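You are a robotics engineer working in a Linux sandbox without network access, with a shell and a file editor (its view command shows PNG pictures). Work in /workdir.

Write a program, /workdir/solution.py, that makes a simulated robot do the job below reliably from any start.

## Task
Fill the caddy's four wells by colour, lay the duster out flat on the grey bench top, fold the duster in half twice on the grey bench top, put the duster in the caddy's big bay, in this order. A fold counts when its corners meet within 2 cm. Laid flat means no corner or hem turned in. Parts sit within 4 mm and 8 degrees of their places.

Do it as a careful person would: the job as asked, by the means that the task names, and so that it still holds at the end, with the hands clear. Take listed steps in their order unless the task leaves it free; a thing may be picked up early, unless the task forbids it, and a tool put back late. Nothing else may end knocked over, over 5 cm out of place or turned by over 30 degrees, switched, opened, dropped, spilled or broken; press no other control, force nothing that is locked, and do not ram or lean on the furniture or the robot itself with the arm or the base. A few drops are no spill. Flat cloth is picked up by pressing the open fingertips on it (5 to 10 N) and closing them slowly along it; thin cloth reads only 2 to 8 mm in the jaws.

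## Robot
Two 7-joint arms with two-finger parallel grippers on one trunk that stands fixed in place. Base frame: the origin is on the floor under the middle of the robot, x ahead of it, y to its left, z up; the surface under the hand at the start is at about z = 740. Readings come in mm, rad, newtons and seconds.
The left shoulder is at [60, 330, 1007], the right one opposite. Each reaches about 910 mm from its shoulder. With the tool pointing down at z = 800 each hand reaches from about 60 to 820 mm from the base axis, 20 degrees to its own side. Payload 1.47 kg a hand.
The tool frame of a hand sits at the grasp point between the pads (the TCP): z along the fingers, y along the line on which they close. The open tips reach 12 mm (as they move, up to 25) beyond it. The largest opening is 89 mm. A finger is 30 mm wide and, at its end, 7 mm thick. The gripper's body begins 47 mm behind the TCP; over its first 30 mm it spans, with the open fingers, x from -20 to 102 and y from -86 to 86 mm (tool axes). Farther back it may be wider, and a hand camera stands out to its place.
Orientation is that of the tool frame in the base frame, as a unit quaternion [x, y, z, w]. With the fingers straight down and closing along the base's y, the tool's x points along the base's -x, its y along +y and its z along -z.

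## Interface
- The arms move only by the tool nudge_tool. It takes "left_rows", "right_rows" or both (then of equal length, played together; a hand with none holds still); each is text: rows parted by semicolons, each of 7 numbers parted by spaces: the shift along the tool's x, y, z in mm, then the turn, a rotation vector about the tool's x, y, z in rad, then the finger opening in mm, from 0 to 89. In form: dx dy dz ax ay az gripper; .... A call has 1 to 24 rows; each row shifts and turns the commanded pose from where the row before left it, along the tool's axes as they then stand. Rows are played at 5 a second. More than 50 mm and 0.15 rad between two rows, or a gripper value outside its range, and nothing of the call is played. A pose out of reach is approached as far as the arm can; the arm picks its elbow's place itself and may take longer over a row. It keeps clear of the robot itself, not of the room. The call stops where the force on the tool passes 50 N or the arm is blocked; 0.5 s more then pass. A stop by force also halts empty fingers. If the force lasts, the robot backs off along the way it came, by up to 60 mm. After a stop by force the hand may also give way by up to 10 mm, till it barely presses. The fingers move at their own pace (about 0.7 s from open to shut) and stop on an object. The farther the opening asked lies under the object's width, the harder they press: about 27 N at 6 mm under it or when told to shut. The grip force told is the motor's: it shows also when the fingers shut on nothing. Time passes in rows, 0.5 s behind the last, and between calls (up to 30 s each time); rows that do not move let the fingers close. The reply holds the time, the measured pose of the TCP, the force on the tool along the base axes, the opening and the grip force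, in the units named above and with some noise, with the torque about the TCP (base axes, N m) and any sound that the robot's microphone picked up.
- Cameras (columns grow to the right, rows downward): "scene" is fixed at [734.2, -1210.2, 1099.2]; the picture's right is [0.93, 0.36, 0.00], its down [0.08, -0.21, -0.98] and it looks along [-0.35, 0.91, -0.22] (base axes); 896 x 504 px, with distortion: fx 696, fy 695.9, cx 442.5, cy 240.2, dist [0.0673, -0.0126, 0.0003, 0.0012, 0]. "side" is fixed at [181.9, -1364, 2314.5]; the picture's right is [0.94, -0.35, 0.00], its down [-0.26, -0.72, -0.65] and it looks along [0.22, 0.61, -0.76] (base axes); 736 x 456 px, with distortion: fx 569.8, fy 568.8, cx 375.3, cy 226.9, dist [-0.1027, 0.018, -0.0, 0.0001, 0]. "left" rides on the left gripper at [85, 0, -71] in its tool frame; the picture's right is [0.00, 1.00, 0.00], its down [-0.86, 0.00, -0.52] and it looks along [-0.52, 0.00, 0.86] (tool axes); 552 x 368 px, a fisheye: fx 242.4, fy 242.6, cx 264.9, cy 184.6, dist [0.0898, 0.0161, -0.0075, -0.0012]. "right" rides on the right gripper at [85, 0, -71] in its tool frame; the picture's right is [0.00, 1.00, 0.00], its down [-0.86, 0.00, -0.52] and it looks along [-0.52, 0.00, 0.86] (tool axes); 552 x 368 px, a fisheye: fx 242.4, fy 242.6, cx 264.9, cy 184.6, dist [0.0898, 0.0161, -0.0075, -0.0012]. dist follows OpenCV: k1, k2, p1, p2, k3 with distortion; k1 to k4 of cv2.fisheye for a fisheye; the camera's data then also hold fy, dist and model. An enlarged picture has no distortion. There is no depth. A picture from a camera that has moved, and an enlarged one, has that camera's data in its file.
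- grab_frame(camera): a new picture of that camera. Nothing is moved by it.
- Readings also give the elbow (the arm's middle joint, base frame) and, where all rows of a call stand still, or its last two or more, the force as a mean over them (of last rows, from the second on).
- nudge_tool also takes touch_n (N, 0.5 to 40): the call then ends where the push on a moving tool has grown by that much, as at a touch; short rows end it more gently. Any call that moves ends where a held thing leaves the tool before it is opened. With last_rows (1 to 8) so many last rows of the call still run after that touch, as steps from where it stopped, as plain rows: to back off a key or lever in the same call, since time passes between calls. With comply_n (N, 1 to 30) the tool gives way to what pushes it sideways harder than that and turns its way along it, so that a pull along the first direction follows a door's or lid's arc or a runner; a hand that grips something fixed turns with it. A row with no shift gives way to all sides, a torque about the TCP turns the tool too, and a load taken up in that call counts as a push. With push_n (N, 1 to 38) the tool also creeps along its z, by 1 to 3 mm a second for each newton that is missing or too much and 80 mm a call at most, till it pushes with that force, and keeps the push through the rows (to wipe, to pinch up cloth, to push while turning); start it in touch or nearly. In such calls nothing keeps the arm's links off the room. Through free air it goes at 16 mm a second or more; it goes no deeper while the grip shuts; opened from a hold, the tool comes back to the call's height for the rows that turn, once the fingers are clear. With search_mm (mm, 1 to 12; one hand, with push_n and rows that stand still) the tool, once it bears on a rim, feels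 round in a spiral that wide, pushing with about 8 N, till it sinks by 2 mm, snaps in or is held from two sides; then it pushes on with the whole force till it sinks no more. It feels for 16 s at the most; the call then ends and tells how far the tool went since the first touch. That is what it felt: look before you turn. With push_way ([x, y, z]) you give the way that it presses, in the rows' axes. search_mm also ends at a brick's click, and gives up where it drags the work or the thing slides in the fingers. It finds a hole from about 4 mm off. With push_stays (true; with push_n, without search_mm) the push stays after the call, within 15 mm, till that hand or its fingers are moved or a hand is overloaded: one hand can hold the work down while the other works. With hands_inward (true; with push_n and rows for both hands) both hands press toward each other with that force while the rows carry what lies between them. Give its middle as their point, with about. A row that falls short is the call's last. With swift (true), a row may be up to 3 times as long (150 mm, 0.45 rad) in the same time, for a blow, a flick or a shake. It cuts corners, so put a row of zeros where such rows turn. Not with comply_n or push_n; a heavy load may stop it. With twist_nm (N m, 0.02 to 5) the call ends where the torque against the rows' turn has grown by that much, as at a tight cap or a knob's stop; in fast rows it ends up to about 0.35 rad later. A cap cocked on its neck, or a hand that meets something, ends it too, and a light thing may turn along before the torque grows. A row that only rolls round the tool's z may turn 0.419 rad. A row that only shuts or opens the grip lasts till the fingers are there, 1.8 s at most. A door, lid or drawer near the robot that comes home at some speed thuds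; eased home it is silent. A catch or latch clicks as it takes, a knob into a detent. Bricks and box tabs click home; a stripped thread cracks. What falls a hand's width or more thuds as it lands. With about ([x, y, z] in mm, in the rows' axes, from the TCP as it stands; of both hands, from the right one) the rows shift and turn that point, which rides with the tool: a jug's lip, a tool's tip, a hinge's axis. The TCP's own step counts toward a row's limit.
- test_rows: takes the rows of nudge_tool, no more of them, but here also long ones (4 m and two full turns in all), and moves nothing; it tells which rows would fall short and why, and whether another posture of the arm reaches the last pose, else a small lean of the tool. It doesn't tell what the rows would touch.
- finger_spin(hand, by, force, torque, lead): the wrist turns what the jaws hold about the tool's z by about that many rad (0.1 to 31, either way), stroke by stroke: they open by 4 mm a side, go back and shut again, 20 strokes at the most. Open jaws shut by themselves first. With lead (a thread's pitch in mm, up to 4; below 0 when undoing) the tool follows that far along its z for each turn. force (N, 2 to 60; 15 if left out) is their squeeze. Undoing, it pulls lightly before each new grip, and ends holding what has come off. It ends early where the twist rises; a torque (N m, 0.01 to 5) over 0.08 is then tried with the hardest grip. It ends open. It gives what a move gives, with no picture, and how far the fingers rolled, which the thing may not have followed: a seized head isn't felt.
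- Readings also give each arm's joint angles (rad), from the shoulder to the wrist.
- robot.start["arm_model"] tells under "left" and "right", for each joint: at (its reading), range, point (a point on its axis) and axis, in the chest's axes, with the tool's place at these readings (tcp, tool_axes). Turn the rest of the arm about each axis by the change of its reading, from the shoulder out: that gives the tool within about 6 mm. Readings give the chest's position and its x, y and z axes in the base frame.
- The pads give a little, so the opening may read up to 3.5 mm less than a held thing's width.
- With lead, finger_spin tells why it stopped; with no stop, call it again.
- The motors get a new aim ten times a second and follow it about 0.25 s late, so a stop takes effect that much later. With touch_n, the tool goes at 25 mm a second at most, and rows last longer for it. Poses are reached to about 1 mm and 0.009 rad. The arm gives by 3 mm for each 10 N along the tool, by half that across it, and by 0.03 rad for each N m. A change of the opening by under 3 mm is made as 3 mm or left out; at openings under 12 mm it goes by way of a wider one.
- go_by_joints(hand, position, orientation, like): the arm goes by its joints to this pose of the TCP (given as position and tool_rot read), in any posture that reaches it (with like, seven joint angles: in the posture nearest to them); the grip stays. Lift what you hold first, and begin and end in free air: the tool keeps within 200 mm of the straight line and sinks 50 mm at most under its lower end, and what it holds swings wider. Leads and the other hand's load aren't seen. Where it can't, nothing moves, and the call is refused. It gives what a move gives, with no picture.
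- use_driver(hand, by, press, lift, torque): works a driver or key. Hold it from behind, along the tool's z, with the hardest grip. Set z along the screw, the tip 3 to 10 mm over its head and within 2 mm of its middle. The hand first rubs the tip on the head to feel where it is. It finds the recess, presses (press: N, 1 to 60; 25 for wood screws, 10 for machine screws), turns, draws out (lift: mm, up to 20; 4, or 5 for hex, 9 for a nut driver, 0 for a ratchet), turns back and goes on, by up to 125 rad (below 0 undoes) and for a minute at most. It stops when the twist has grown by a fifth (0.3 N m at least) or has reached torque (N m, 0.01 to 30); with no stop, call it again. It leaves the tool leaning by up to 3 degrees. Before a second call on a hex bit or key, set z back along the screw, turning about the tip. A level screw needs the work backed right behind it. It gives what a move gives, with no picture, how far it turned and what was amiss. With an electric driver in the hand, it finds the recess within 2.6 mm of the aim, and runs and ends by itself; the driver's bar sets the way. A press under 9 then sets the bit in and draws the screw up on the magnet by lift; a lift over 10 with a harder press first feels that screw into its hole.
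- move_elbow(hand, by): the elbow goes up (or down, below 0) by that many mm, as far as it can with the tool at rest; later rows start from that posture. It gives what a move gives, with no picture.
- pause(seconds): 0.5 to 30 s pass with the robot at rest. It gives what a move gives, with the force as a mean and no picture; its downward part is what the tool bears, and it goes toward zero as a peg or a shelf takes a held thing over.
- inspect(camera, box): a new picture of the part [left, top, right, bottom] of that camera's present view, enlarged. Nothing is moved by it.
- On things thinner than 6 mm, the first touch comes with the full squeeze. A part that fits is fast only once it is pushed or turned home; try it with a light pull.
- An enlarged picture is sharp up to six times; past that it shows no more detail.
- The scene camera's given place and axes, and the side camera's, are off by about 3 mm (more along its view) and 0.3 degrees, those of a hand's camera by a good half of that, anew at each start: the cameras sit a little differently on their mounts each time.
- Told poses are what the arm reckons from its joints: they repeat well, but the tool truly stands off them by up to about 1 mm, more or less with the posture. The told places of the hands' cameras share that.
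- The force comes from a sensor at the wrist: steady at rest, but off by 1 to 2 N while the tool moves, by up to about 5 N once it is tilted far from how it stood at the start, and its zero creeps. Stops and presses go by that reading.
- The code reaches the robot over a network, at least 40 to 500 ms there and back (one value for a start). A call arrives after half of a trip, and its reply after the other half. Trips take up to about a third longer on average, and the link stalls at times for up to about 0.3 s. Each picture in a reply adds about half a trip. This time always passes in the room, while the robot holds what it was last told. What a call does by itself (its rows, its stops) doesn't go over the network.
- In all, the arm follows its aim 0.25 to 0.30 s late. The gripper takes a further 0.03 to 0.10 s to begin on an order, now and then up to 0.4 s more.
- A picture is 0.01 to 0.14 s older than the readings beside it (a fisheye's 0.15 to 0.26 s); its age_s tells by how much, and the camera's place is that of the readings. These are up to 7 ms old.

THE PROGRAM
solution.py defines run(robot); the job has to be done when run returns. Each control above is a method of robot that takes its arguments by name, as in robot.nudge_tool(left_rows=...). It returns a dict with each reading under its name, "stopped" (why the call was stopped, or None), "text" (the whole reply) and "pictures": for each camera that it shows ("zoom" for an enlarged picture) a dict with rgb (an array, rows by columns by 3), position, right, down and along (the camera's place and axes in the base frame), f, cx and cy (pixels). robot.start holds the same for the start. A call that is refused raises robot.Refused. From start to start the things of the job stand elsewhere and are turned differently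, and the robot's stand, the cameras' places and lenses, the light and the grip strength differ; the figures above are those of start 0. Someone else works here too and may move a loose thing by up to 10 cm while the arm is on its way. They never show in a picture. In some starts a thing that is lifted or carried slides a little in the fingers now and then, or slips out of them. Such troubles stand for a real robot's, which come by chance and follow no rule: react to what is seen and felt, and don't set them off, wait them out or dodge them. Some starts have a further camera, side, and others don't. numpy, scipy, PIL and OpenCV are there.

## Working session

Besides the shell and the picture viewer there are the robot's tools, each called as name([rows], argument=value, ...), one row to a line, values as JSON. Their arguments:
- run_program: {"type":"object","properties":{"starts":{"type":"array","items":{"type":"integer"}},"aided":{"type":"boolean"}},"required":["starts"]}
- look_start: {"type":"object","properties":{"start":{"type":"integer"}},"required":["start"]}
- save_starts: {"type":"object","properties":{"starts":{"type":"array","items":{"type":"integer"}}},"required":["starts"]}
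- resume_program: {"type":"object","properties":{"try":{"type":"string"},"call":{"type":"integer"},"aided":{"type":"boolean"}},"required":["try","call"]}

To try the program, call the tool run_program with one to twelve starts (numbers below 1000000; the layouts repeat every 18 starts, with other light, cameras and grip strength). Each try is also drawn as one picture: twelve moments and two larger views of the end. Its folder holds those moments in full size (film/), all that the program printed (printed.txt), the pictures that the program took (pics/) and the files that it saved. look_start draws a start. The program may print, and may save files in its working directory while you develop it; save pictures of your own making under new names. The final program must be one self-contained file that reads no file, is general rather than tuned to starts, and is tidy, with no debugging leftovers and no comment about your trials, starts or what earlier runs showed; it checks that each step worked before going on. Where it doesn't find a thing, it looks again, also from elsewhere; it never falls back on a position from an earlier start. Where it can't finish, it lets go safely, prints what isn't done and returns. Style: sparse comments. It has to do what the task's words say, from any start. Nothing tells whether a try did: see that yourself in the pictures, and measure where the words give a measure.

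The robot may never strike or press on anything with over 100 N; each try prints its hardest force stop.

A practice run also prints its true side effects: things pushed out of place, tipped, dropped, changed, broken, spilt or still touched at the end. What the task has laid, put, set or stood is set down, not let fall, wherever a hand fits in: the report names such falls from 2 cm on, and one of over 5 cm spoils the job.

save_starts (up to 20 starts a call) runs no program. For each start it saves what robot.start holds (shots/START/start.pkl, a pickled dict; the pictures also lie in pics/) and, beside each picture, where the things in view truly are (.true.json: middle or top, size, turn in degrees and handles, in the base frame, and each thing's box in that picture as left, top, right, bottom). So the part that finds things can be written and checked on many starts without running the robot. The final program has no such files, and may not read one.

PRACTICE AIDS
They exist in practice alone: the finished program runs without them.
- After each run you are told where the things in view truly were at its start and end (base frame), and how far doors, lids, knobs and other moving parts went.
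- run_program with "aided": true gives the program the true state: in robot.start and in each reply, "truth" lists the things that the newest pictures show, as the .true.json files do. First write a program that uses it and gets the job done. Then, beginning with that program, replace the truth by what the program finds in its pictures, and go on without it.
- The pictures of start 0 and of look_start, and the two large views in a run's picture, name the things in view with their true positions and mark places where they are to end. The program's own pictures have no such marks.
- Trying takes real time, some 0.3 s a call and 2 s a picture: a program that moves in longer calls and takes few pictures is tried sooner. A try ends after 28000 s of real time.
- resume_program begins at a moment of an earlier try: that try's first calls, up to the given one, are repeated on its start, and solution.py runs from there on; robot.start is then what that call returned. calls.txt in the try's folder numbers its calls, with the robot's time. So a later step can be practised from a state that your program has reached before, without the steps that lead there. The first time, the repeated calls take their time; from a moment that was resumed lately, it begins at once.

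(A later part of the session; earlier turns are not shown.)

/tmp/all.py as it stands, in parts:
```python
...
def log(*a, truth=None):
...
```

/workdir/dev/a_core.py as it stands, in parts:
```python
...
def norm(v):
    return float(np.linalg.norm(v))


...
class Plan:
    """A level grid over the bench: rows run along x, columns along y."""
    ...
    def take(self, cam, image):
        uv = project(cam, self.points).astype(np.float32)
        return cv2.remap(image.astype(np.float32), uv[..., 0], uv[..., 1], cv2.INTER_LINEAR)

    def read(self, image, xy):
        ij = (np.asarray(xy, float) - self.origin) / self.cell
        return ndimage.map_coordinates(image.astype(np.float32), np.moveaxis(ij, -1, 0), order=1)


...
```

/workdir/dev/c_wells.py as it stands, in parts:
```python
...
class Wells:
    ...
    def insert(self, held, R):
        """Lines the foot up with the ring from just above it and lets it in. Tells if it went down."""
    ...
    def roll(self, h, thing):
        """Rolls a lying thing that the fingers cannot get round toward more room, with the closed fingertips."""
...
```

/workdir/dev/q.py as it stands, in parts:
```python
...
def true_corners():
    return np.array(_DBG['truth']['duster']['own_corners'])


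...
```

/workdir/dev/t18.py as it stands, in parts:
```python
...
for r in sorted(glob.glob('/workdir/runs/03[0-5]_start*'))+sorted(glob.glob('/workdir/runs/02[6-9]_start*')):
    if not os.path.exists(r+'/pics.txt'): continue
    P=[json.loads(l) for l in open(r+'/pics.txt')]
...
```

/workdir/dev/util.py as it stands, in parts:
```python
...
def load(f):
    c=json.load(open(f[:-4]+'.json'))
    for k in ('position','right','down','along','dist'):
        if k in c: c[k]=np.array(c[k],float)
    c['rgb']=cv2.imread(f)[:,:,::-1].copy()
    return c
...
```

```bash
cd /workdir; python3 dev/seq.py 055; cat dev/last.py dev/seq.py dev/rows.py
```

```text
51 W@137 U U U h s FLAT@539 F1:264 [149 298 .99|14] F2:271 [150 296 .96|14] F2:278 [149 276 .97|14] U U h h FLAT@897 F1:410 [148 298 .99|5] F2:417 [149 294 .98|5] F2:424 [149 287 .97|5] F2:431 [150 269 .96|9] h x out of time:447
52 W@131 U h x U U U U U U U !375 U U out of time:468
53 W@134 U U U h s s s s s FLAT@672 F1:306 [148 305 .96|22] F2:313 [149 304 .96|22] F2:323 [152 153 .97|15] ST:331 [152 153 .98|15] ST:348 [151 151 .98|14] OK@816
54 W@165 U h s s FLAT@395 F1:208 [148 301 .97|17] F2:215 [148 296 .98|17] F2:222 [148 289 .96|17] F2:229 [147 282 .96|17] F2:236 [147 259 .98|17] U !259 h h s s s s s s s s out of time:436
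55 W@142 U U U U U h h h s s s s s s FLAT@976 F1:429 [149 300 .98|16] F2:437 [149 297 .98|17] F2:447 [162 206 .79|181] out of time:449
56 W@129 U U h FLAT@364 F1:198 [151 305 .97|13] F2:205 [150 302 .98|13] F2:215 [152 152 .98|20] ST:224 [151 153 .98|20] ST:241 [150 152 .98|16] OK@505
57 W@169 U h h s U U U U U h s s out of time:432
58 W@159 U h FLAT@342 F1:172 [148 300 .98|9] F2:179 [149 292 .98|9] F2:186 [147 284 .96|14] F2:193 [148 256 .98|9] U h s s x U h s s h s FLAT@996 F1:396 [148 299 .97|11] F2:403 [149 296 .97|11] F2:410 [147 288 .96|12] F2:417 [147 265 .97|11] out of time:419
59 W@129 U s s FLAT@340 F1:189 [148 298 .99|6] F2:196 [150 300 .97|6] F2:206 [150 151 .98|16] ST:215 [150 151 .98|18] ST:232 [149 149 .99|14] OK@486
60 W@136 U U h h h h h U U U h U out of time:504
61 W@140 U h s FLAT@335 F1:193 [148 297 .99|8] F2:200 [154 297 .94|9] F2:207 [151 296 .96|8] F2:217 [149 152 .98|12] ST:225 [150 151 .99|11] ST:232 [151 151 .99|12] ST:249 [164 167 .91|38] U U U U U U U out of time:473
62 W@155 U h s s s s s s s s s s s s s s s s s s out of time:379
import sys,glob,cv2,numpy as np,re,os
# last.py N pattern cellheight cols : logs and pictures of the last N runs
n=int(sys.argv[1]); pat=sys.argv[2]; H=int(sys.argv[3]); cols=int(sys.argv[4])
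ims=[]
for r in sorted(glob.glob('/workdir/runs/*'))[-n:]:
    print('==',os.path.basename(r))
    for l in open(r+'/log.txt'):
        if re.search(pat,l): print(re.sub(r' \d+s \d+w\]',']',l.rstrip())[:165])
    if os.path.exists(r+'/printed.txt'):
        t=open(r+'/printed.txt').read().strip()
        if t: print(t[-600:])
    for f in sorted(glob.glob(r+'/v*.png')):
        a=cv2.imread(f); a=cv2.resize(a,None,fx=H/a.shape[0],fy=H/a.shape[0],interpolation=cv2.INTER_AREA)
        cv2.putText(a,os.path.basename(r)[:3]+':'+os.path.basename(f)[1:3],(2,14),0,0.5,(0,255,255),1); ims.append(a)
rows=[np.hstack(ims[k:k+cols]) for k in range(0,len(ims),cols)]
if rows:
    W=max(a.shape[1] for a in rows)
    cv2.imwrite('/workdir/v/a.png',np.vstack([np.pad(a,((0,0),(0,W-a.shape[1]),(0,0))) for a in rows]))
import sys,glob,re
for d in sorted(glob.glob('/workdir/runs/%s_start*'%sys.argv[1]),key=lambda s:int(s.split('start')[-1])):
    out=[]
    for l in open(d+'/log.txt'):
        t=re.match(r'\[(\d+) (\d+)s',l)
        if not t: continue
        if 'wells done' in l: out.append('W@%s'%t[2])
        elif '>> ' in l:
            w=l.split('>> ')[1].strip()
            if w.startswith('hem'): out.append('h' if float(w[4:])<3 else 's')
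            elif w=='unfurl': out.append('U')
            elif w=='FLAT': out.append('FLAT@%s'%t[2])
            else: out.append({'fold_first':'F1','fold_second':'F2','stow':'ST'}.get(w,w)+':'+t[1])
        elif '] size' in l:
            m=re.search(r'size (\S+) (\S+) (\S+) \((.*?)\)',l); s=[int(v) for v in m[4].split()]
            v='[%.0f %.0f %s|%s]'%(float(m[1]),float(m[2]),m[3][1:],s[1] if s[2]>100 else s[5])
            if v!=out[-1]: out.append(v)
        elif 'carry failed' in l: out.append('x')
        elif 'SUCCESS' in l: out.append('OK@%s'%t[2])
        elif '   !' in l and re.search('leant|thud|stopped in.*(blocked|limit)',l): out.append('!'+t[1])
    print(d.split('start')[-1],' '.join(out))
import sys,glob,cv2,numpy as np,os,re
# rows.py cell maxcols pattern-exclude run dirs...   (jaw readings of the pinch that followed are written in)
cell,cols,ex=int(sys.argv[1]),int(sys.argv[2]),sys.argv[3]
rows=[]
for r in sys.argv[4:]:
    L=open(r+'/log.txt').read().split('\n'); info={}; cur=None
    for l in L:
        if '] >> ' in l: cur=int(l.split()[0][1:]); info[cur]=[l.split('>> ')[1],'']
        elif cur and '] pinched' in l: info[cur][1]+=' '.join('%.1f'%float(v) for v in re.search(r'\((.*?)\)',l)[1].split())+' '
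        elif cur and 'carry failed' in l: info[cur][1]+='X'
    fs=sorted(glob.glob(r+'/v*.png'),key=lambda f:int(os.path.basename(f)[1:].split('_')[0]))
    num=lambda f:int(re.split('[_.]',os.path.basename(f))[1])
    fs=[f for f in fs if not re.search(ex,os.path.basename(f)+' '+info.get(num(f),[''])[0])]
    for k in range(0,len(fs),cols):
        c=np.zeros((cell,cols*cell,3),np.uint8)
        for j,f in enumerate(fs[k:k+cols]):
            a=cv2.imread(f); s=cell/max(a.shape[:2]); a=cv2.resize(a,None,fx=s,fy=s,interpolation=cv2.INTER_AREA)[:cell,:cell]
            cv2.putText(a,r.split('start')[-1]+':%d'%num(f),(2,12),0,0.42,(0,255,255),1)
            cv2.putText(a,info.get(num(f),['',''])[1],(cell-66,12),0,0.42,(0,0,255),1)
            c[:a.shape[0],j*cell:j*cell+a.shape[1]]=a
        rows.append(c)
cv2.imwrite('/workdir/v/a.png',np.vstack(rows))
```

```bash
cd /workdir; for s in 62 54 53; do echo == $s; grep -h 'flat?' runs/055_start$s/log.txt | sed 's/ [0-9]*s [0-9]*w\]/]/' | cut -c1-200 | head -14; done
```

```text
== 62
[145] flat? 0.94 [290. 293. 286. 288.] [13.  6.  5.  0.] 76.5 (1.00 0.63 0.30 0.07) | TRUE 446,-19,741 725,11,741 729,280,746 440,274,741 0.98
[158] flat? 0.94 [290. 290. 289. 291.] [14.  5.  4.  2.] 13.5 (1.00 0.12 0.04 0.02) | TRUE 420,-3,741 698,26,741 705,300,745 414,290,741 0.98
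[171] flat? 0.95 [291. 292. 288. 292.] [13.  1.  5.  3.] 24.8 (1.00 0.11 0.09 0.01) | TRUE 453,-25,741 730,19,741 723,297,742 430,269,741 1.0
[184] flat? 0.94 [290. 290. 287. 291.] [15.  1.  3.  4.] 49.5 (1.00 0.15 0.08 0.02) | TRUE 416,2,741 692,22,741 706,300,744 415,295,741 0.98
[197] flat? 0.94 [288. 289. 291. 293.] [10.  1.  4.  4.] 4.50 (1.00 0.05 0.00 0.08) | TRUE 447,-13,741 725,19,741 730,295,742 436,281,741 0.99
[210] flat? 0.94 [289. 290. 289. 292.] [13.  2.  2.  3.] 22.5 (1.00 0.08 0.03 0.05) | TRUE 419,-1,741 696,24,741 706,303,741 414,294,741 0.99
[223] flat? 0.95 [289. 291. 291. 293.] [12.  1.  3.  3.] 22.5 (1.00 0.02 0.01 0.04) | TRUE 451,-23,741 728,16,741 725,294,742 430,272,741 0.99
[236] flat? 0.94 [287. 289. 291. 291.] [12.  3.  3.  2.] 33.8 (1.00 0.08 0.00 0.10) | TRUE 416,-2,741 692,19,741 712,296,741 418,293,741 0.98
[249] flat? 0.95 [289. 292. 291. 292.] [11.  1.  3.  3.] 6.75 (1.00 0.01 0.01 0.04) | TRUE 449,-21,741 728,18,741 725,297,742 430,274,741 1.0
[262] flat? 0.95 [290. 290. 292. 292.] [13.  3.  2.  3.] 4.50 (1.00 0.04 0.00 0.02) | TRUE 414,-1,741 693,16,741 713,294,743 417,294,741 1.0
[275] flat? 0.94 [286. 290. 290. 295.] [9. 1. 3. 5.] 22.5 (1.00 0.06 0.03 0.23) | TRUE 445,-17,741 723,17,741 727,293,742 432,278,741 0.99
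[288] flat? 0.94 [289. 288. 291. 293.] [13.  3.  4.  3.] 11.2 (1.00 0.07 0.01 0.05) | TRUE 417,-1,741 695,23,741 709,302,741 416,294,741 0.98
[301] flat? 0.95 [291. 290. 287. 294.] [12.  3.  2.  5.] 9.00 (1.00 0.12 0.10 0.07) | TRUE 443,-17,741 723,14,741 728,292,743 434,278,741 0.99
[314] flat? 0.94 [288. 290. 290. 292.] [13.  2.  1.  4.] 13.5 (1.00 0.05 0.02 0.07) | TRUE 414,1,741 693,20,741 710,299,742 416,296,741 0.98
== 54
[162] flat? 0.95 [290. 293. 294. 289.] [9. 1. 3. 5.] 36.0 (1.00 0.00 0.04 0.20) | TRUE 438,-62,753 715,-53,741 728,237,741 433,234,741 0.98
[178] flat? 0.94 [286. 289. 289. 295.] [6. 2. 3. 7.] 31.5 (0.56 0.11 0.08 0.77) | TRUE 433,225,750 448,-63,744 738,-52,741 729,235,741 0.97
[194] flat? 0.95 [284. 288. 296. 295.] [4. 1. 7. 4.] 90.0 (0.37 0.10 0.57 0.18) | TRUE 724,235,745 431,213,744 453,-81,741 730,-57,741 0.98
[319] flat? 0.94 [290. 284. 288. 296.] [ 3.  1. 18.  5.] 933.8 (1.00 0.19 1.00 0.60) | TRUE 443,-66,753 726,-51,744 724,235,741 449,214,761 0.97
[333] flat? 0.95 [292. 291. 291. 292.] [ 4.  3.  2. 16.] 364.5 (0.02 0.02 0.00 1.00) | TRUE 721,-57,745 727,229,745 434,242,741 445,-37,761 0.99
[347] flat? 0.95 [293. 289. 292. 292.] [ 1.  1.  4. 16.] 418.5 (0.07 0.20 0.00 1.00) | TRUE 732,-48,746 727,241,744 433,240,741 451,-39,761 0.97
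[361] flat? 0.95 [288. 292. 290. 293.] [ 6.  2.  3. 15.] 375.8 (0.40 0.03 0.02 1.00) | TRUE 734,-54,746 726,233,744 432,228,741 454,-50,761 0.98
[377] flat? 0.93 [279. 292. 292. 294.] [ 4.  2. 18.  5.] 317.2 (0.76 0.00 1.00 0.49) | TRUE 455,-81,746 729,-59,743 727,232,741 447,200,761 0.96
[392] flat? 0.94 [288. 291. 289. 294.] [ 5.  0. 17.  5.] 157.5 (0.15 0.06 1.00 0.19) | TRUE 448,-74,746 732,-51,743 723,239,741 444,207,761 0.98
[407] flat? 0.95 [290. 293. 291. 293.] [ 4.  1. 17.  4.] 184.5 (0.02 0.03 1.00 0.03) | TRUE 435,-59,747 726,-51,742 727,239,741 447,222,761 0.98
[421] flat? 0.94 [288. 290. 288. 296.] [ 7.  0. 16.  6.] 180.0 (0.78 0.10 1.00 0.57) | TRUE 444,-63,747 731,-51,742 735,235,741 456,218,761 0.98
== 53
[220] flat? 0.93 [282. 285. 295. 294.] [8. 3. 4. 6.] 780.8 (1.00 0.18 0.00 0.64) | TRUE 456,-83,741 713,-42,741 719,242,741 429,205,741 0.95
[235] flat? 0.94 [286. 289. 291. 294.] [5. 7. 6. 7.] 153.0 (0.32 0.71 0.33 0.81) | TRUE 437,238,741 455,-52,741 733,-49,741 714,227,741 0.97
[250] flat? 0.96 [293. 292. 292. 295.] [9. 4. 4. 5.] 36.0 (1.00 0.05 0.00 0.19) | TRUE 442,-66,741 719,-41,741 725,234,741 435,225,741 0.99
[264] flat? 0.95 [288. 290. 290. 296.] [7. 7. 5. 6.] 78.8 (0.68 0.68 0.27 0.61) | TRUE 435,227,741 452,-61,741 736,-50,741 711,224,741 0.97
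[277] flat? 0.96 [297. 292. 287. 293.] [11.  3.  2.  5.] 42.8 (1.00 0.19 0.14 0.22) | TRUE 438,-63,741 717,-39,741 723,237,742 434,228,741 0.98
[292] flat? 0.94 [286. 289. 289. 296.] [7. 7. 6. 6.] 148.5 (0.69 0.58 0.39 0.67) | TRUE 438,228,741 454,-60,741 739,-49,742 716,225,741 0.96
```

```bash
cd /workdir; python3 dev/rows.py 200 9 'air|reach|hang' runs/055_start62 runs/055_start54
```

```text
(no output)
```

View /workdir/v/a.png

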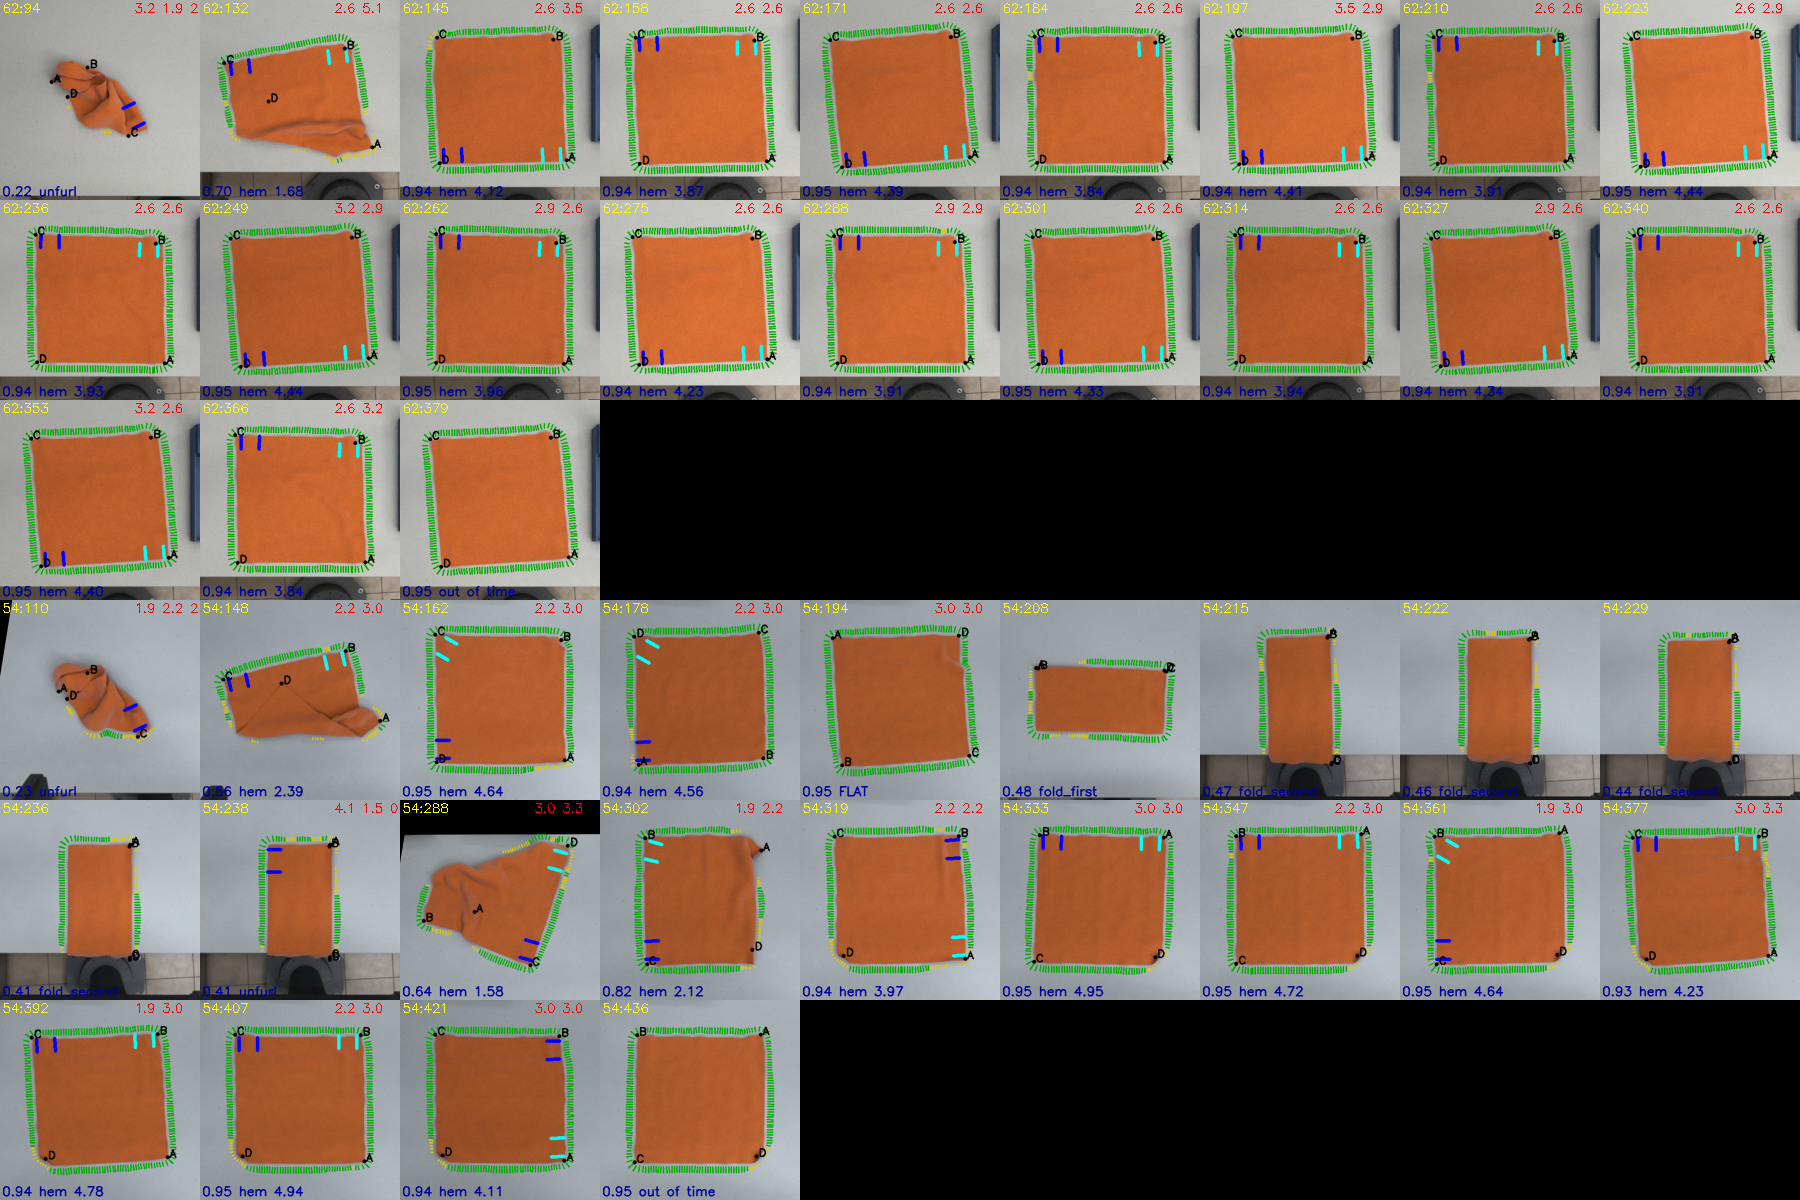

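```bash
cd /workdir; cat > dev/zc.py <<'EOF'
import sys,json,cv2,numpy as np,glob,os
sys.path.insert(0,'/workdir')
exec(open('/workdir/dev/a_core.py').read())
# zc.py run:call:corner ... : zoom on a true corner in the last picture up to that call
ims=[]
for a in sys.argv[1:]:
    r,n,c=a.split(':'); d=glob.glob('/workdir/runs/'+r)[0]
    recs=[json.loads(l) for l in open(d+'/pics.txt')]
    rec=[x for x in recs if x['n']<=int(n)][-1]
    f=d+'/'+rec['file']; cam=json.load(open(f[:-4]+'.json'))
    cam={k:(np.array(v) if isinstance(v,list) else v) for k,v in cam.items()}
    im=cv2.imread(f)
    t=[t for t in rec['truth'] if t['name']=='duster'][0]
    C=np.array(t['own_corners'],float)['ABCD'.index(c)]
    pl=Plan(C[:2],60,0.4,1)
    o=np.dstack([pl.take(cam,im[...,k]) for k in range(3)]).astype(np.uint8)[::-1,::-1].copy()
    o=np.clip((o.astype(float)-o.mean())*1.8+130,0,255).astype(np.uint8)
    cv2.circle(o,(150,150),2,(0,0,0),-1)
    cv2.putText(o,a.split('start')[-1]+' z%d'%C[2],(2,14),0,0.5,(255,0,0),1)
    ims.append(o)
while len(ims)%6 and len(ims)>6: ims.append(ims[0]*0)
cv2.imwrite('/workdir/v/a.png',np.vstack([np.hstack(ims[k:k+6]) for k in range(0,len(ims),6)]))
EOF
python3 dev/zc.py 055_start62:{132,145,158,171,249,379}:B 055_start54:{302,319,333,347,392,436}:D 055_start53:{220,235,250,264,277,292}:B; head -c 900 runs/055_start62/pics.txt | tail -c 600; ls runs/055_start62/pics | tail -3
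```

```text
6.0, "tilt": 0, "foot_top_z": [740.0, 838.0]}, {"name": "dust brush", "centre": [427.0, -100.0, 790.0], "size": [20.0, 20.0, 100.0], "yaw": -77.0, "tilt": 0, "foot_top_z": [740.0, 840.0]}, {"name": "polish jar", "centre": [513.0, 111.0, 768.0], "size": [45.0, 45.0, 57.0], "yaw": -4.0, "tilt": 0, "foot_top_z": [740.0, 797.0]}, {"name": "duster", "centre": [623.0, 407.0, 763.0], "corners": [[685.0, 440.0, 741.0], [648.0, 505.0, 745.0], [524.0, 328.0, 741.0], [541.0, 289.0, 755.0]], "top_z": 806.0, "own_corners": [[648.0, 505.0, 745.0], [681.0, 422.0, 743.0], [524.0, 328.0, 741.0], [613.0, 468.0,427_zoom.png
434_zoom.json
434_zoom.png
```

View /workdir/v/a.png

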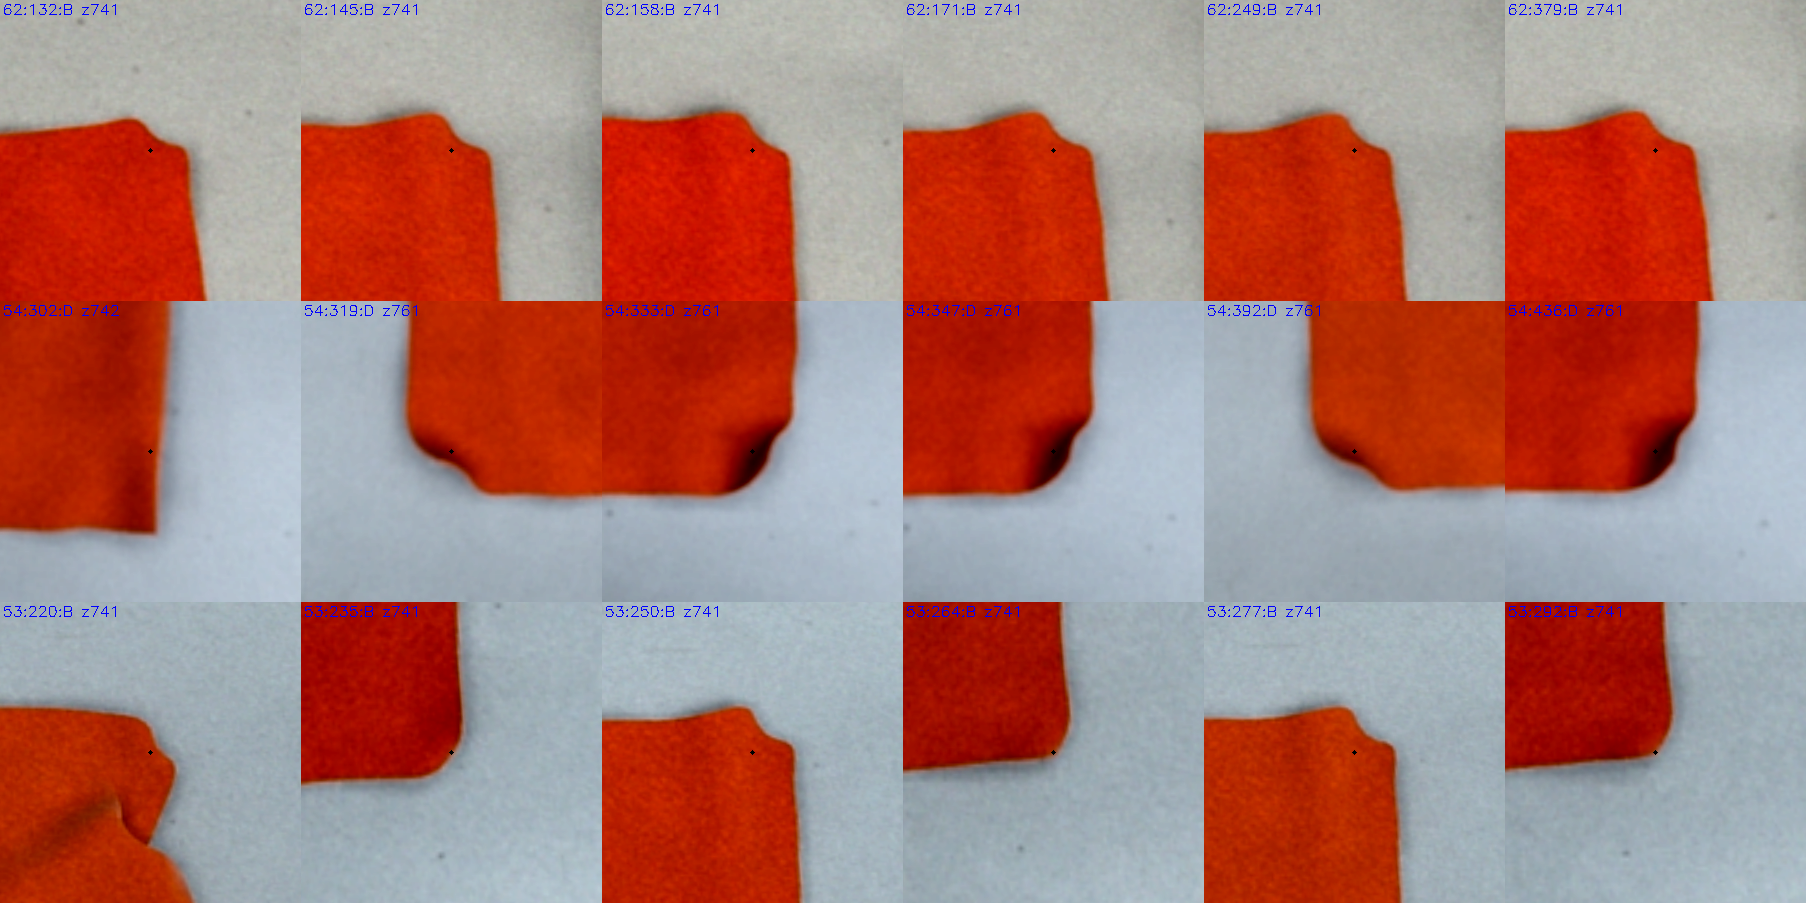

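```bash
cd /workdir; cat > dev/ears.py <<'EOF'
import sys,glob,re,numpy as np
# per run: the near-flat states, with the corners that lie inward (letter, mm, ^ if raised)
for d in sorted(sum([glob.glob('/workdir/runs/%s_start*'%a) for a in sys.argv[1:]],[])):
    out=[]
    for l in open(d+'/log.txt'):
        if 'flat?' in l and 'TRUE' in l:
            C=np.array([[float(v) for v in c.split(',')] for c in l.split('TRUE ')[1].split()[:4]])
            L=np.linalg.norm((C-np.roll(C,1,0))[:,:2],axis=1)
            s=294-np.maximum(L,np.roll(L,-1))
            g=max(float(v) for v in re.findall(r'\[([^\]]*)\]',l)[2].split())
            out.append(''.join('%s%d%s'%('ABCD'[i],s[i],'^'*int(C[i,2]>749)) for i in range(4) if s[i]>7 or C[i,2]>749) +'/%d'%g)
        elif '>> FLAT' in l: out.append('F')
    print(d.split('/')[-1],' '.join(out)[:230])
EOF
python3 dev/ears.py 035 055; ls runs | cut -c1-3 | uniq -c | awk '$1>3'
```

```text
035_start39 
035_start40 C1^/6 F
035_start41 B6^/5 F
035_start42 /5 /6 F D19/16
035_start43 /6 F /6 F
035_start44 /4 F /5 F
035_start45 
035_start46 /3 F
035_start47 /7 F /13 /10
035_start48 /12 B4^/8 B3^/9 B2^/7 F
035_start49 /5 F /4 F
035_start50 /5 F
055_start51 B4^C12/6 /6 F /6 F
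055_start52 
055_start53 B9/8 C15D16/7 B15/9 C9D17/7 B13/11 C8D15/7 F
055_start54 A-2^/9 A-2^/7 /7 F A10^B7C7D13^/18 A7D14^/16 D12^/16 D13^/15 A12D12^/18 A9D12^/17 D12^/17 C7D12^/16
055_start55 A8D13^/6 D13^/9 D10/11 D12/12 D10^/7 D11^/9 D3^/4 F
055_start56 /2 F
055_start57 A10B21C7D7/12 A16B20C17D16/18 B15/11
055_start58 /4 F /6 /9 /7 /6 F
055_start59 B17/14 B27/27 /5 F
055_start60 
055_start61 D15/12 /6 F
055_start62 B13/13 B14/14 B13/13 B15/15 B14/10 B14/13 B14/12 B16/12 B12/11 B14/13 B13/9 B14/13 B12/12 B14/13 B13/11 B15/13 B13/10 B15/12
      4 006
      4 007
      6 008
      8 013
      8 014
      8 015
     12 016
      8 017
      5 018
     12 019
      4 023
     12 033
     11 034
     12 035
     12 055
```

```bash
cd /workdir; python3 dev/rows.py 125 15 'air|reach|hang' runs/055_start{52,57,60,55,51,61}
```

```text
Traceback (most recent call last):
  File "/workdir/dev/rows.py", line 9, in <module>
    elif cur and '] pinched' in l: info[cur][1]+=' '.join('%.1f'%float(v) for v in re.search(r'\((.*?)\)',l)[1].split())+' '
                                                                                   ~~~~~~~~~~~~~~~~~~~~~~~~~^^^
TypeError: 'NoneType' object is not subscriptable
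```

View /workdir/v/a.png

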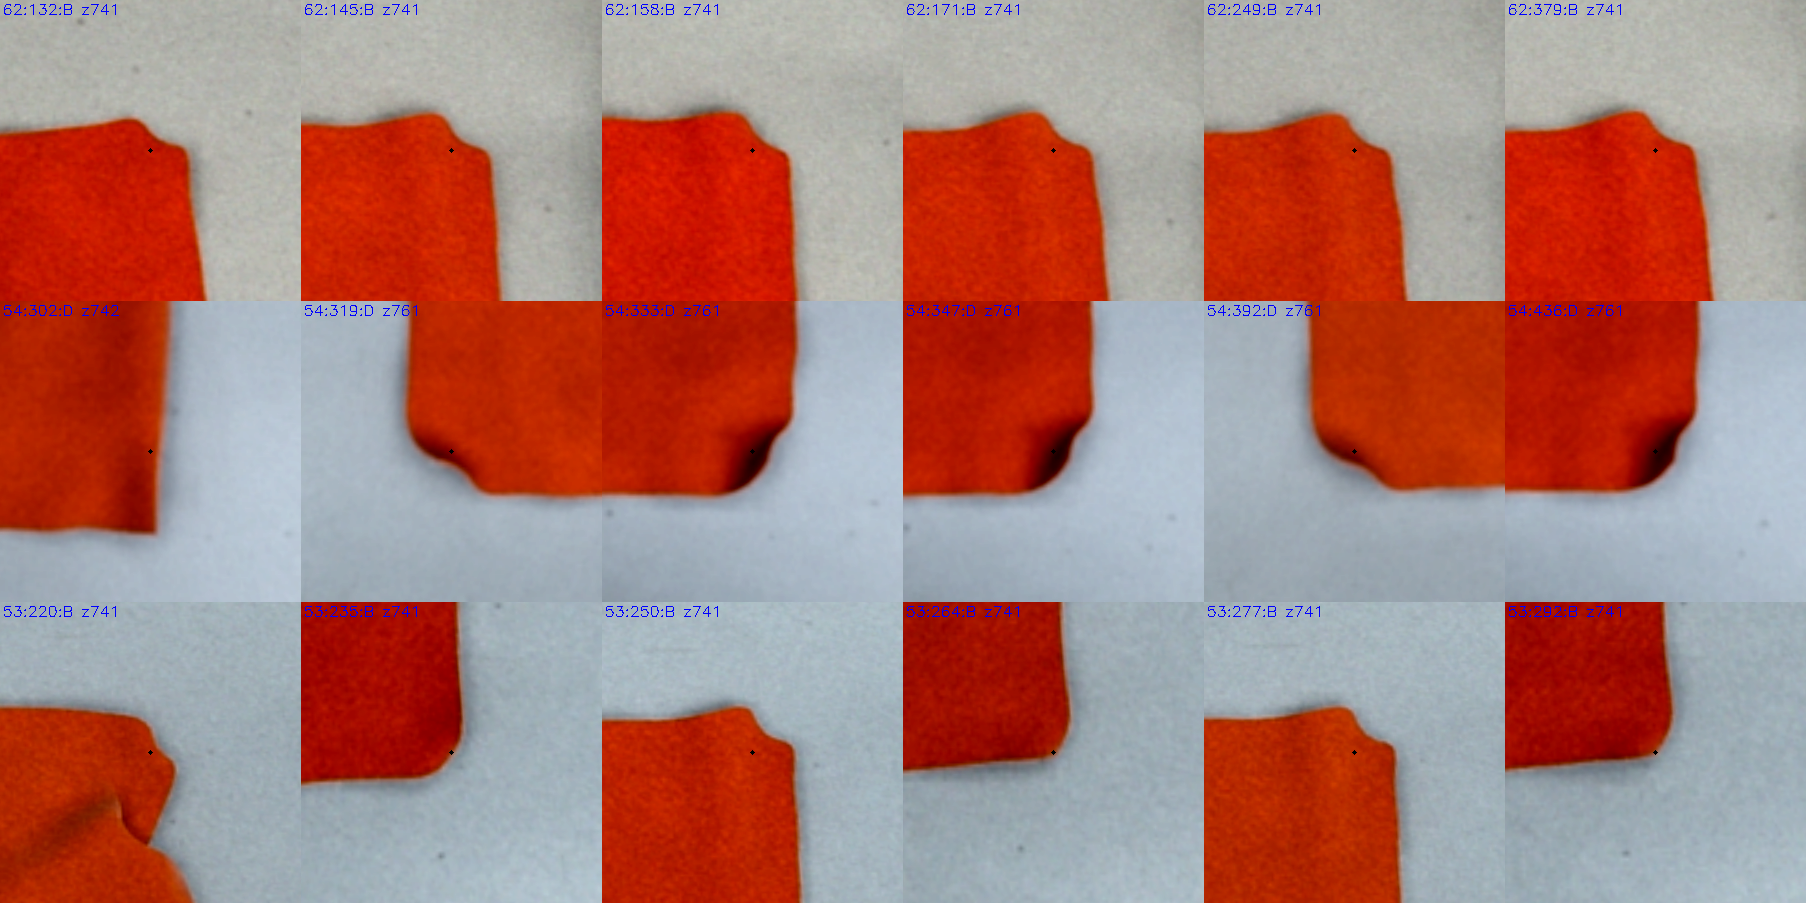

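```bash
cd /workdir; sed -i "s/elif cur and '\] pinched' in l:/elif cur and '] pinched (' in l:/" dev/rows.py; python3 dev/rows.py 125 15 'air|reach|hang' runs/055_start{52,57,60,55,51,61}; grep -h "pinched\|tip\|side" runs/055_start62/log.txt | head -8 | cut -c1-220
```

```text
[97 180s 343w] pinched (3.20)
[105 200s 450w] tip [ 570.   169.5 1032. ] | TRUE 570,172,1027 671,91,1131 578,73,1324 540,75,1162 0.11
[109 209s 494w] pinched (1.90) [  -5.7   98.4 -297. ] 80 (210.0 -249.9 1251.9) | TRUE 581,176,1033 675,78,1132 577,73,1324 536,98,1160 0.11
[118 229s 597w] tip [ 582.   157.5 1064. ] | TRUE 577,83,1341 568,65,1153 568,152,1050 613,87,1141 0.13
[118 229s 597w] side 78.8 -5 86.0 276.0 16.6
[122 240s 639w] pinched (2.60) [ -53.2   44.1 -190. ] -5 (-47.1 334.3 1285.1) | TRUE 577,82,1341 570,66,1152 566,148,1050 609,86,1140 0.11
[136 284s 810w] pinched (2.60 5.10)
[145 309s 903w]   side -88.1 4.53 True 3.58
```

View /workdir/v/a.png

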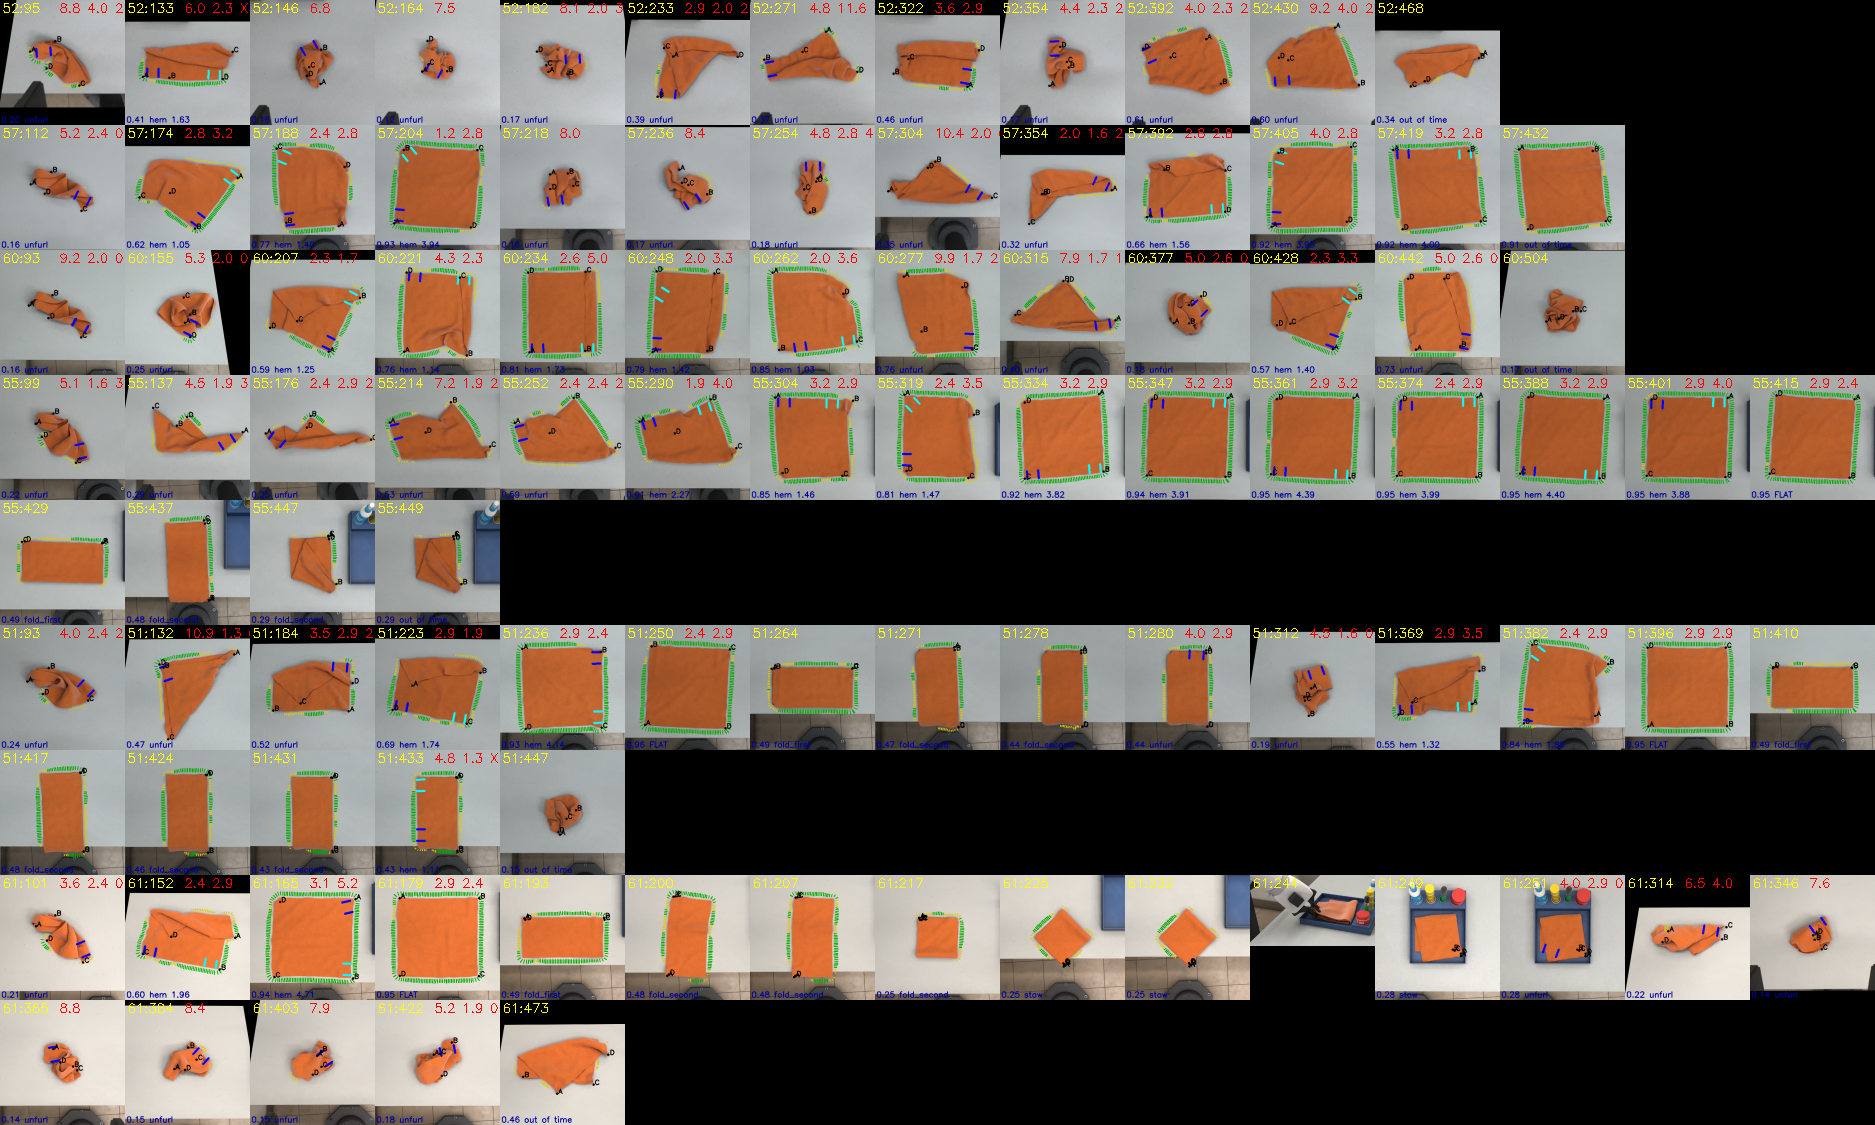

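```bash
cd /workdir; f(){ awk -v a=$2 -v b=$3 '{n=substr($1,2)+0} n>=a&&n<=b' runs/055_start$1/log.txt | sed 's/ [0-9]*w\]/]/' | cut -c1-190; }; f 52 133 182; echo; f 57 204 254; echo; f 61 314 403
```

```text
[133 226s] >> hem 1.63
[135 233s] touch left [642.4 231.6] -1.55 0 0.40
[136 235s] touch right [634.7   5.2] -1.55 0 0.70
[137 238s] pinched (6.00 2.30)
[138 238s]    ! nudge_tool stopped in row 4 (left hand): the held thing left the tool; the commanded pose is now the measured one
[138 240s] carry failed stopped in row 4 (left hand): the held thing left the tool;  (0.00 2.30)
[146 258s] >> unfurl
[148 263s] touch left [654.  157.8] 29.5 0 4.40
[149 272s] pinched (6.80)
[164 305s] >> unfurl
[166 310s] touch left [512.9 217.2] -27.8 0 2.60
[167 320s] pinched (7.50)
[182 353s] >> unfurl

[204 411s] flat? 0.93 [284. 292. 288. 289.] [ 8. 12.  5.  8.] 272.2 (1.00 1.00 0.13 1.00) | TRUE 464,253,741 734,217,741 734,-55,744 449,-30,741 0.96
[204 411s]   side -95.4 0 False 3.80
[204 411s]   side -3.87 0.10 True 3.04
[204 411s]   side 85.3 2.27 True 3.94
[204 411s]   side 176.8 3.01 True 3.39
[204 411s] >> hem 3.94
[206 420s] touch right [718.6 196.3] 40.3 36 0.14
[207 423s] touch left [493.9 233.7] 85.3 0 0.40
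[208 426s] pinched (1.20 2.80)
[210 432s]    ! nudge_tool stopped in row 9 (right hand): the held thing left the tool; the commanded pose is now the measured one
[210 434s] taut 29.8 228.1 True 2.80 0.00
[216 451s] straighten right (0.21 -0.94 -0.67 2.38 -0.45 1.27 -0.24) (-0.79 -0.67 -0.01 2.40 0.23 1.19 -0.86)
[218 453s] >> unfurl
[220 459s] touch left [488.8 176.6] 7.89 0 1.90
[221 463s] pinched (8.00)
[236 500s] >> unfurl
[238 506s] touch left [526.  116.7] 33.0 0 3.50
[239 515s] pinched (8.40)
[254 553s] >> unfurl

[314 631s] >> unfurl
[316 638s] touch left [840.1 104.6] -9.59 27 1.48
[317 646s] pinched (6.50)
[325 665s] tip [ 594.    26.7 1090. ] | TRUE 528,48,1116 584,11,1313 572,12,1344 544,80,1120 0.1
[328 669s] reach | TRUE 528,53,1116 585,10,1313 572,13,1345 544,81,1120 0.1
[329 672s] pinched (4.00) [   0.9   12.5 -239. ] 80 (160.2 -302.0 1286.1) | TRUE 584,84,1109 584,10,1314 572,13,1345 576,85,1118 0.1
[338 689s] tip [ 566.   110.7 1144. ] | TRUE 609,67,1332 585,99,1154 560,109,1136 616,56,1327 0.1
[344 706s] straighten right (-0.09 -0.80 -0.51 2.41 -0.22 1.19 -0.45) (-0.80 -0.67 -0.01 2.40 0.24 1.19 -0.86)
[346 708s] >> unfurl
[348 713s] touch left [722.9 195.9] 34.6 0 6.00
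[349 723s] pinched (7.60)
[365 759s] >> unfurl
[367 765s] touch left [676.8 233.1] -80.1 0 4.50
[368 770s] pinched (8.80)
[384 806s] >> unfurl
[386 812s] touch left [718.7  91.4] -45.2 0 4.60
[387 817s] pinched (8.40)
[403 852s] >> unfurl
```

```bash
cd /workdir; sed -n 1,400p dev/b_see.py | grep -n "def \|^class " ; grep -n "def locate_front" -A42 dev/b_see.py
```

```text
22:class Thing:
25:    def __init__(self, colour, foot, axis=UP):
32:    def moved(self, M, source, target):
35:    def rims(self):
41:    def points(self):
44:    def gap(self, points):
52:    def window(self, pic, spare):
60:    def draw(self, pic, window):
69:    def likeness(self, pic, window=None):
79:    def pale_shows(self, pic):
86:    def fitted(self, pics, shifts=np.eye(3)[:2], turns=(), pivot=None, steps=(7.0, 1.5)):
93:            def varied(v):
97:            def misfit(v):
107:def finger_mask(pic):
116:def blobs(mask, least):
121:def patches_of(pic, colour, bench):
127:def find_standing(pic, colour, bench, guess=None):
135:def recognise(pic, colour, bench, guess=None):
150:def caddy_candidates(pic):
157:def find_ring(pic, colour, near, within):
165:    def share(image, zone):
181:def find_arc(pic, image, near, radius, facing, within):
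194:def find_foot(pic, thing, facing):
202:def bare_bench(pic, plan):
209:def find_front_edge(pic, near):
```

```bash
cd /workdir; cat > dev/pv.py <<'EOF'
import sys,json,cv2,numpy as np,glob
# pv.py width cols run:from:to ... : the raw pictures taken in a span of calls
W,cols=int(sys.argv[1]),int(sys.argv[2]); ims=[]
for a in sys.argv[3:]:
    r,n,m=a.split(':'); d=glob.glob('/workdir/runs/'+r)[0]
    for x in map(json.loads,open(d+'/pics.txt')):
        if int(n)<=x['n']<=int(m):
            im=cv2.imread(d+'/'+x['file']); s=min(W/im.shape[1],W*2/3/im.shape[0]); im=cv2.resize(im,None,fx=s,fy=s,interpolation=cv2.INTER_AREA)
            c=np.zeros((W*2//3+1,W,3),np.uint8); c[:im.shape[0],:im.shape[1]]=im[:,:W]
            cv2.putText(c,r.split('start')[-1]+':%d'%x['n'],(2,14),0,0.5,(255,0,0),1); ims.append(c)
while len(ims)%cols: ims.append(ims[0]*0)
cv2.imwrite('/workdir/v/a.png',np.vstack([np.hstack(ims[k:k+cols]) for k in range(0,len(ims),cols)]))
EOF
python3 dev/pv.py 300 6 055_start52:150:160 055_start52:168:178 055_start57:222:232 055_start57:240:250 055_start61:350:360 055_start61:369:379
```

```text
(no output)
```

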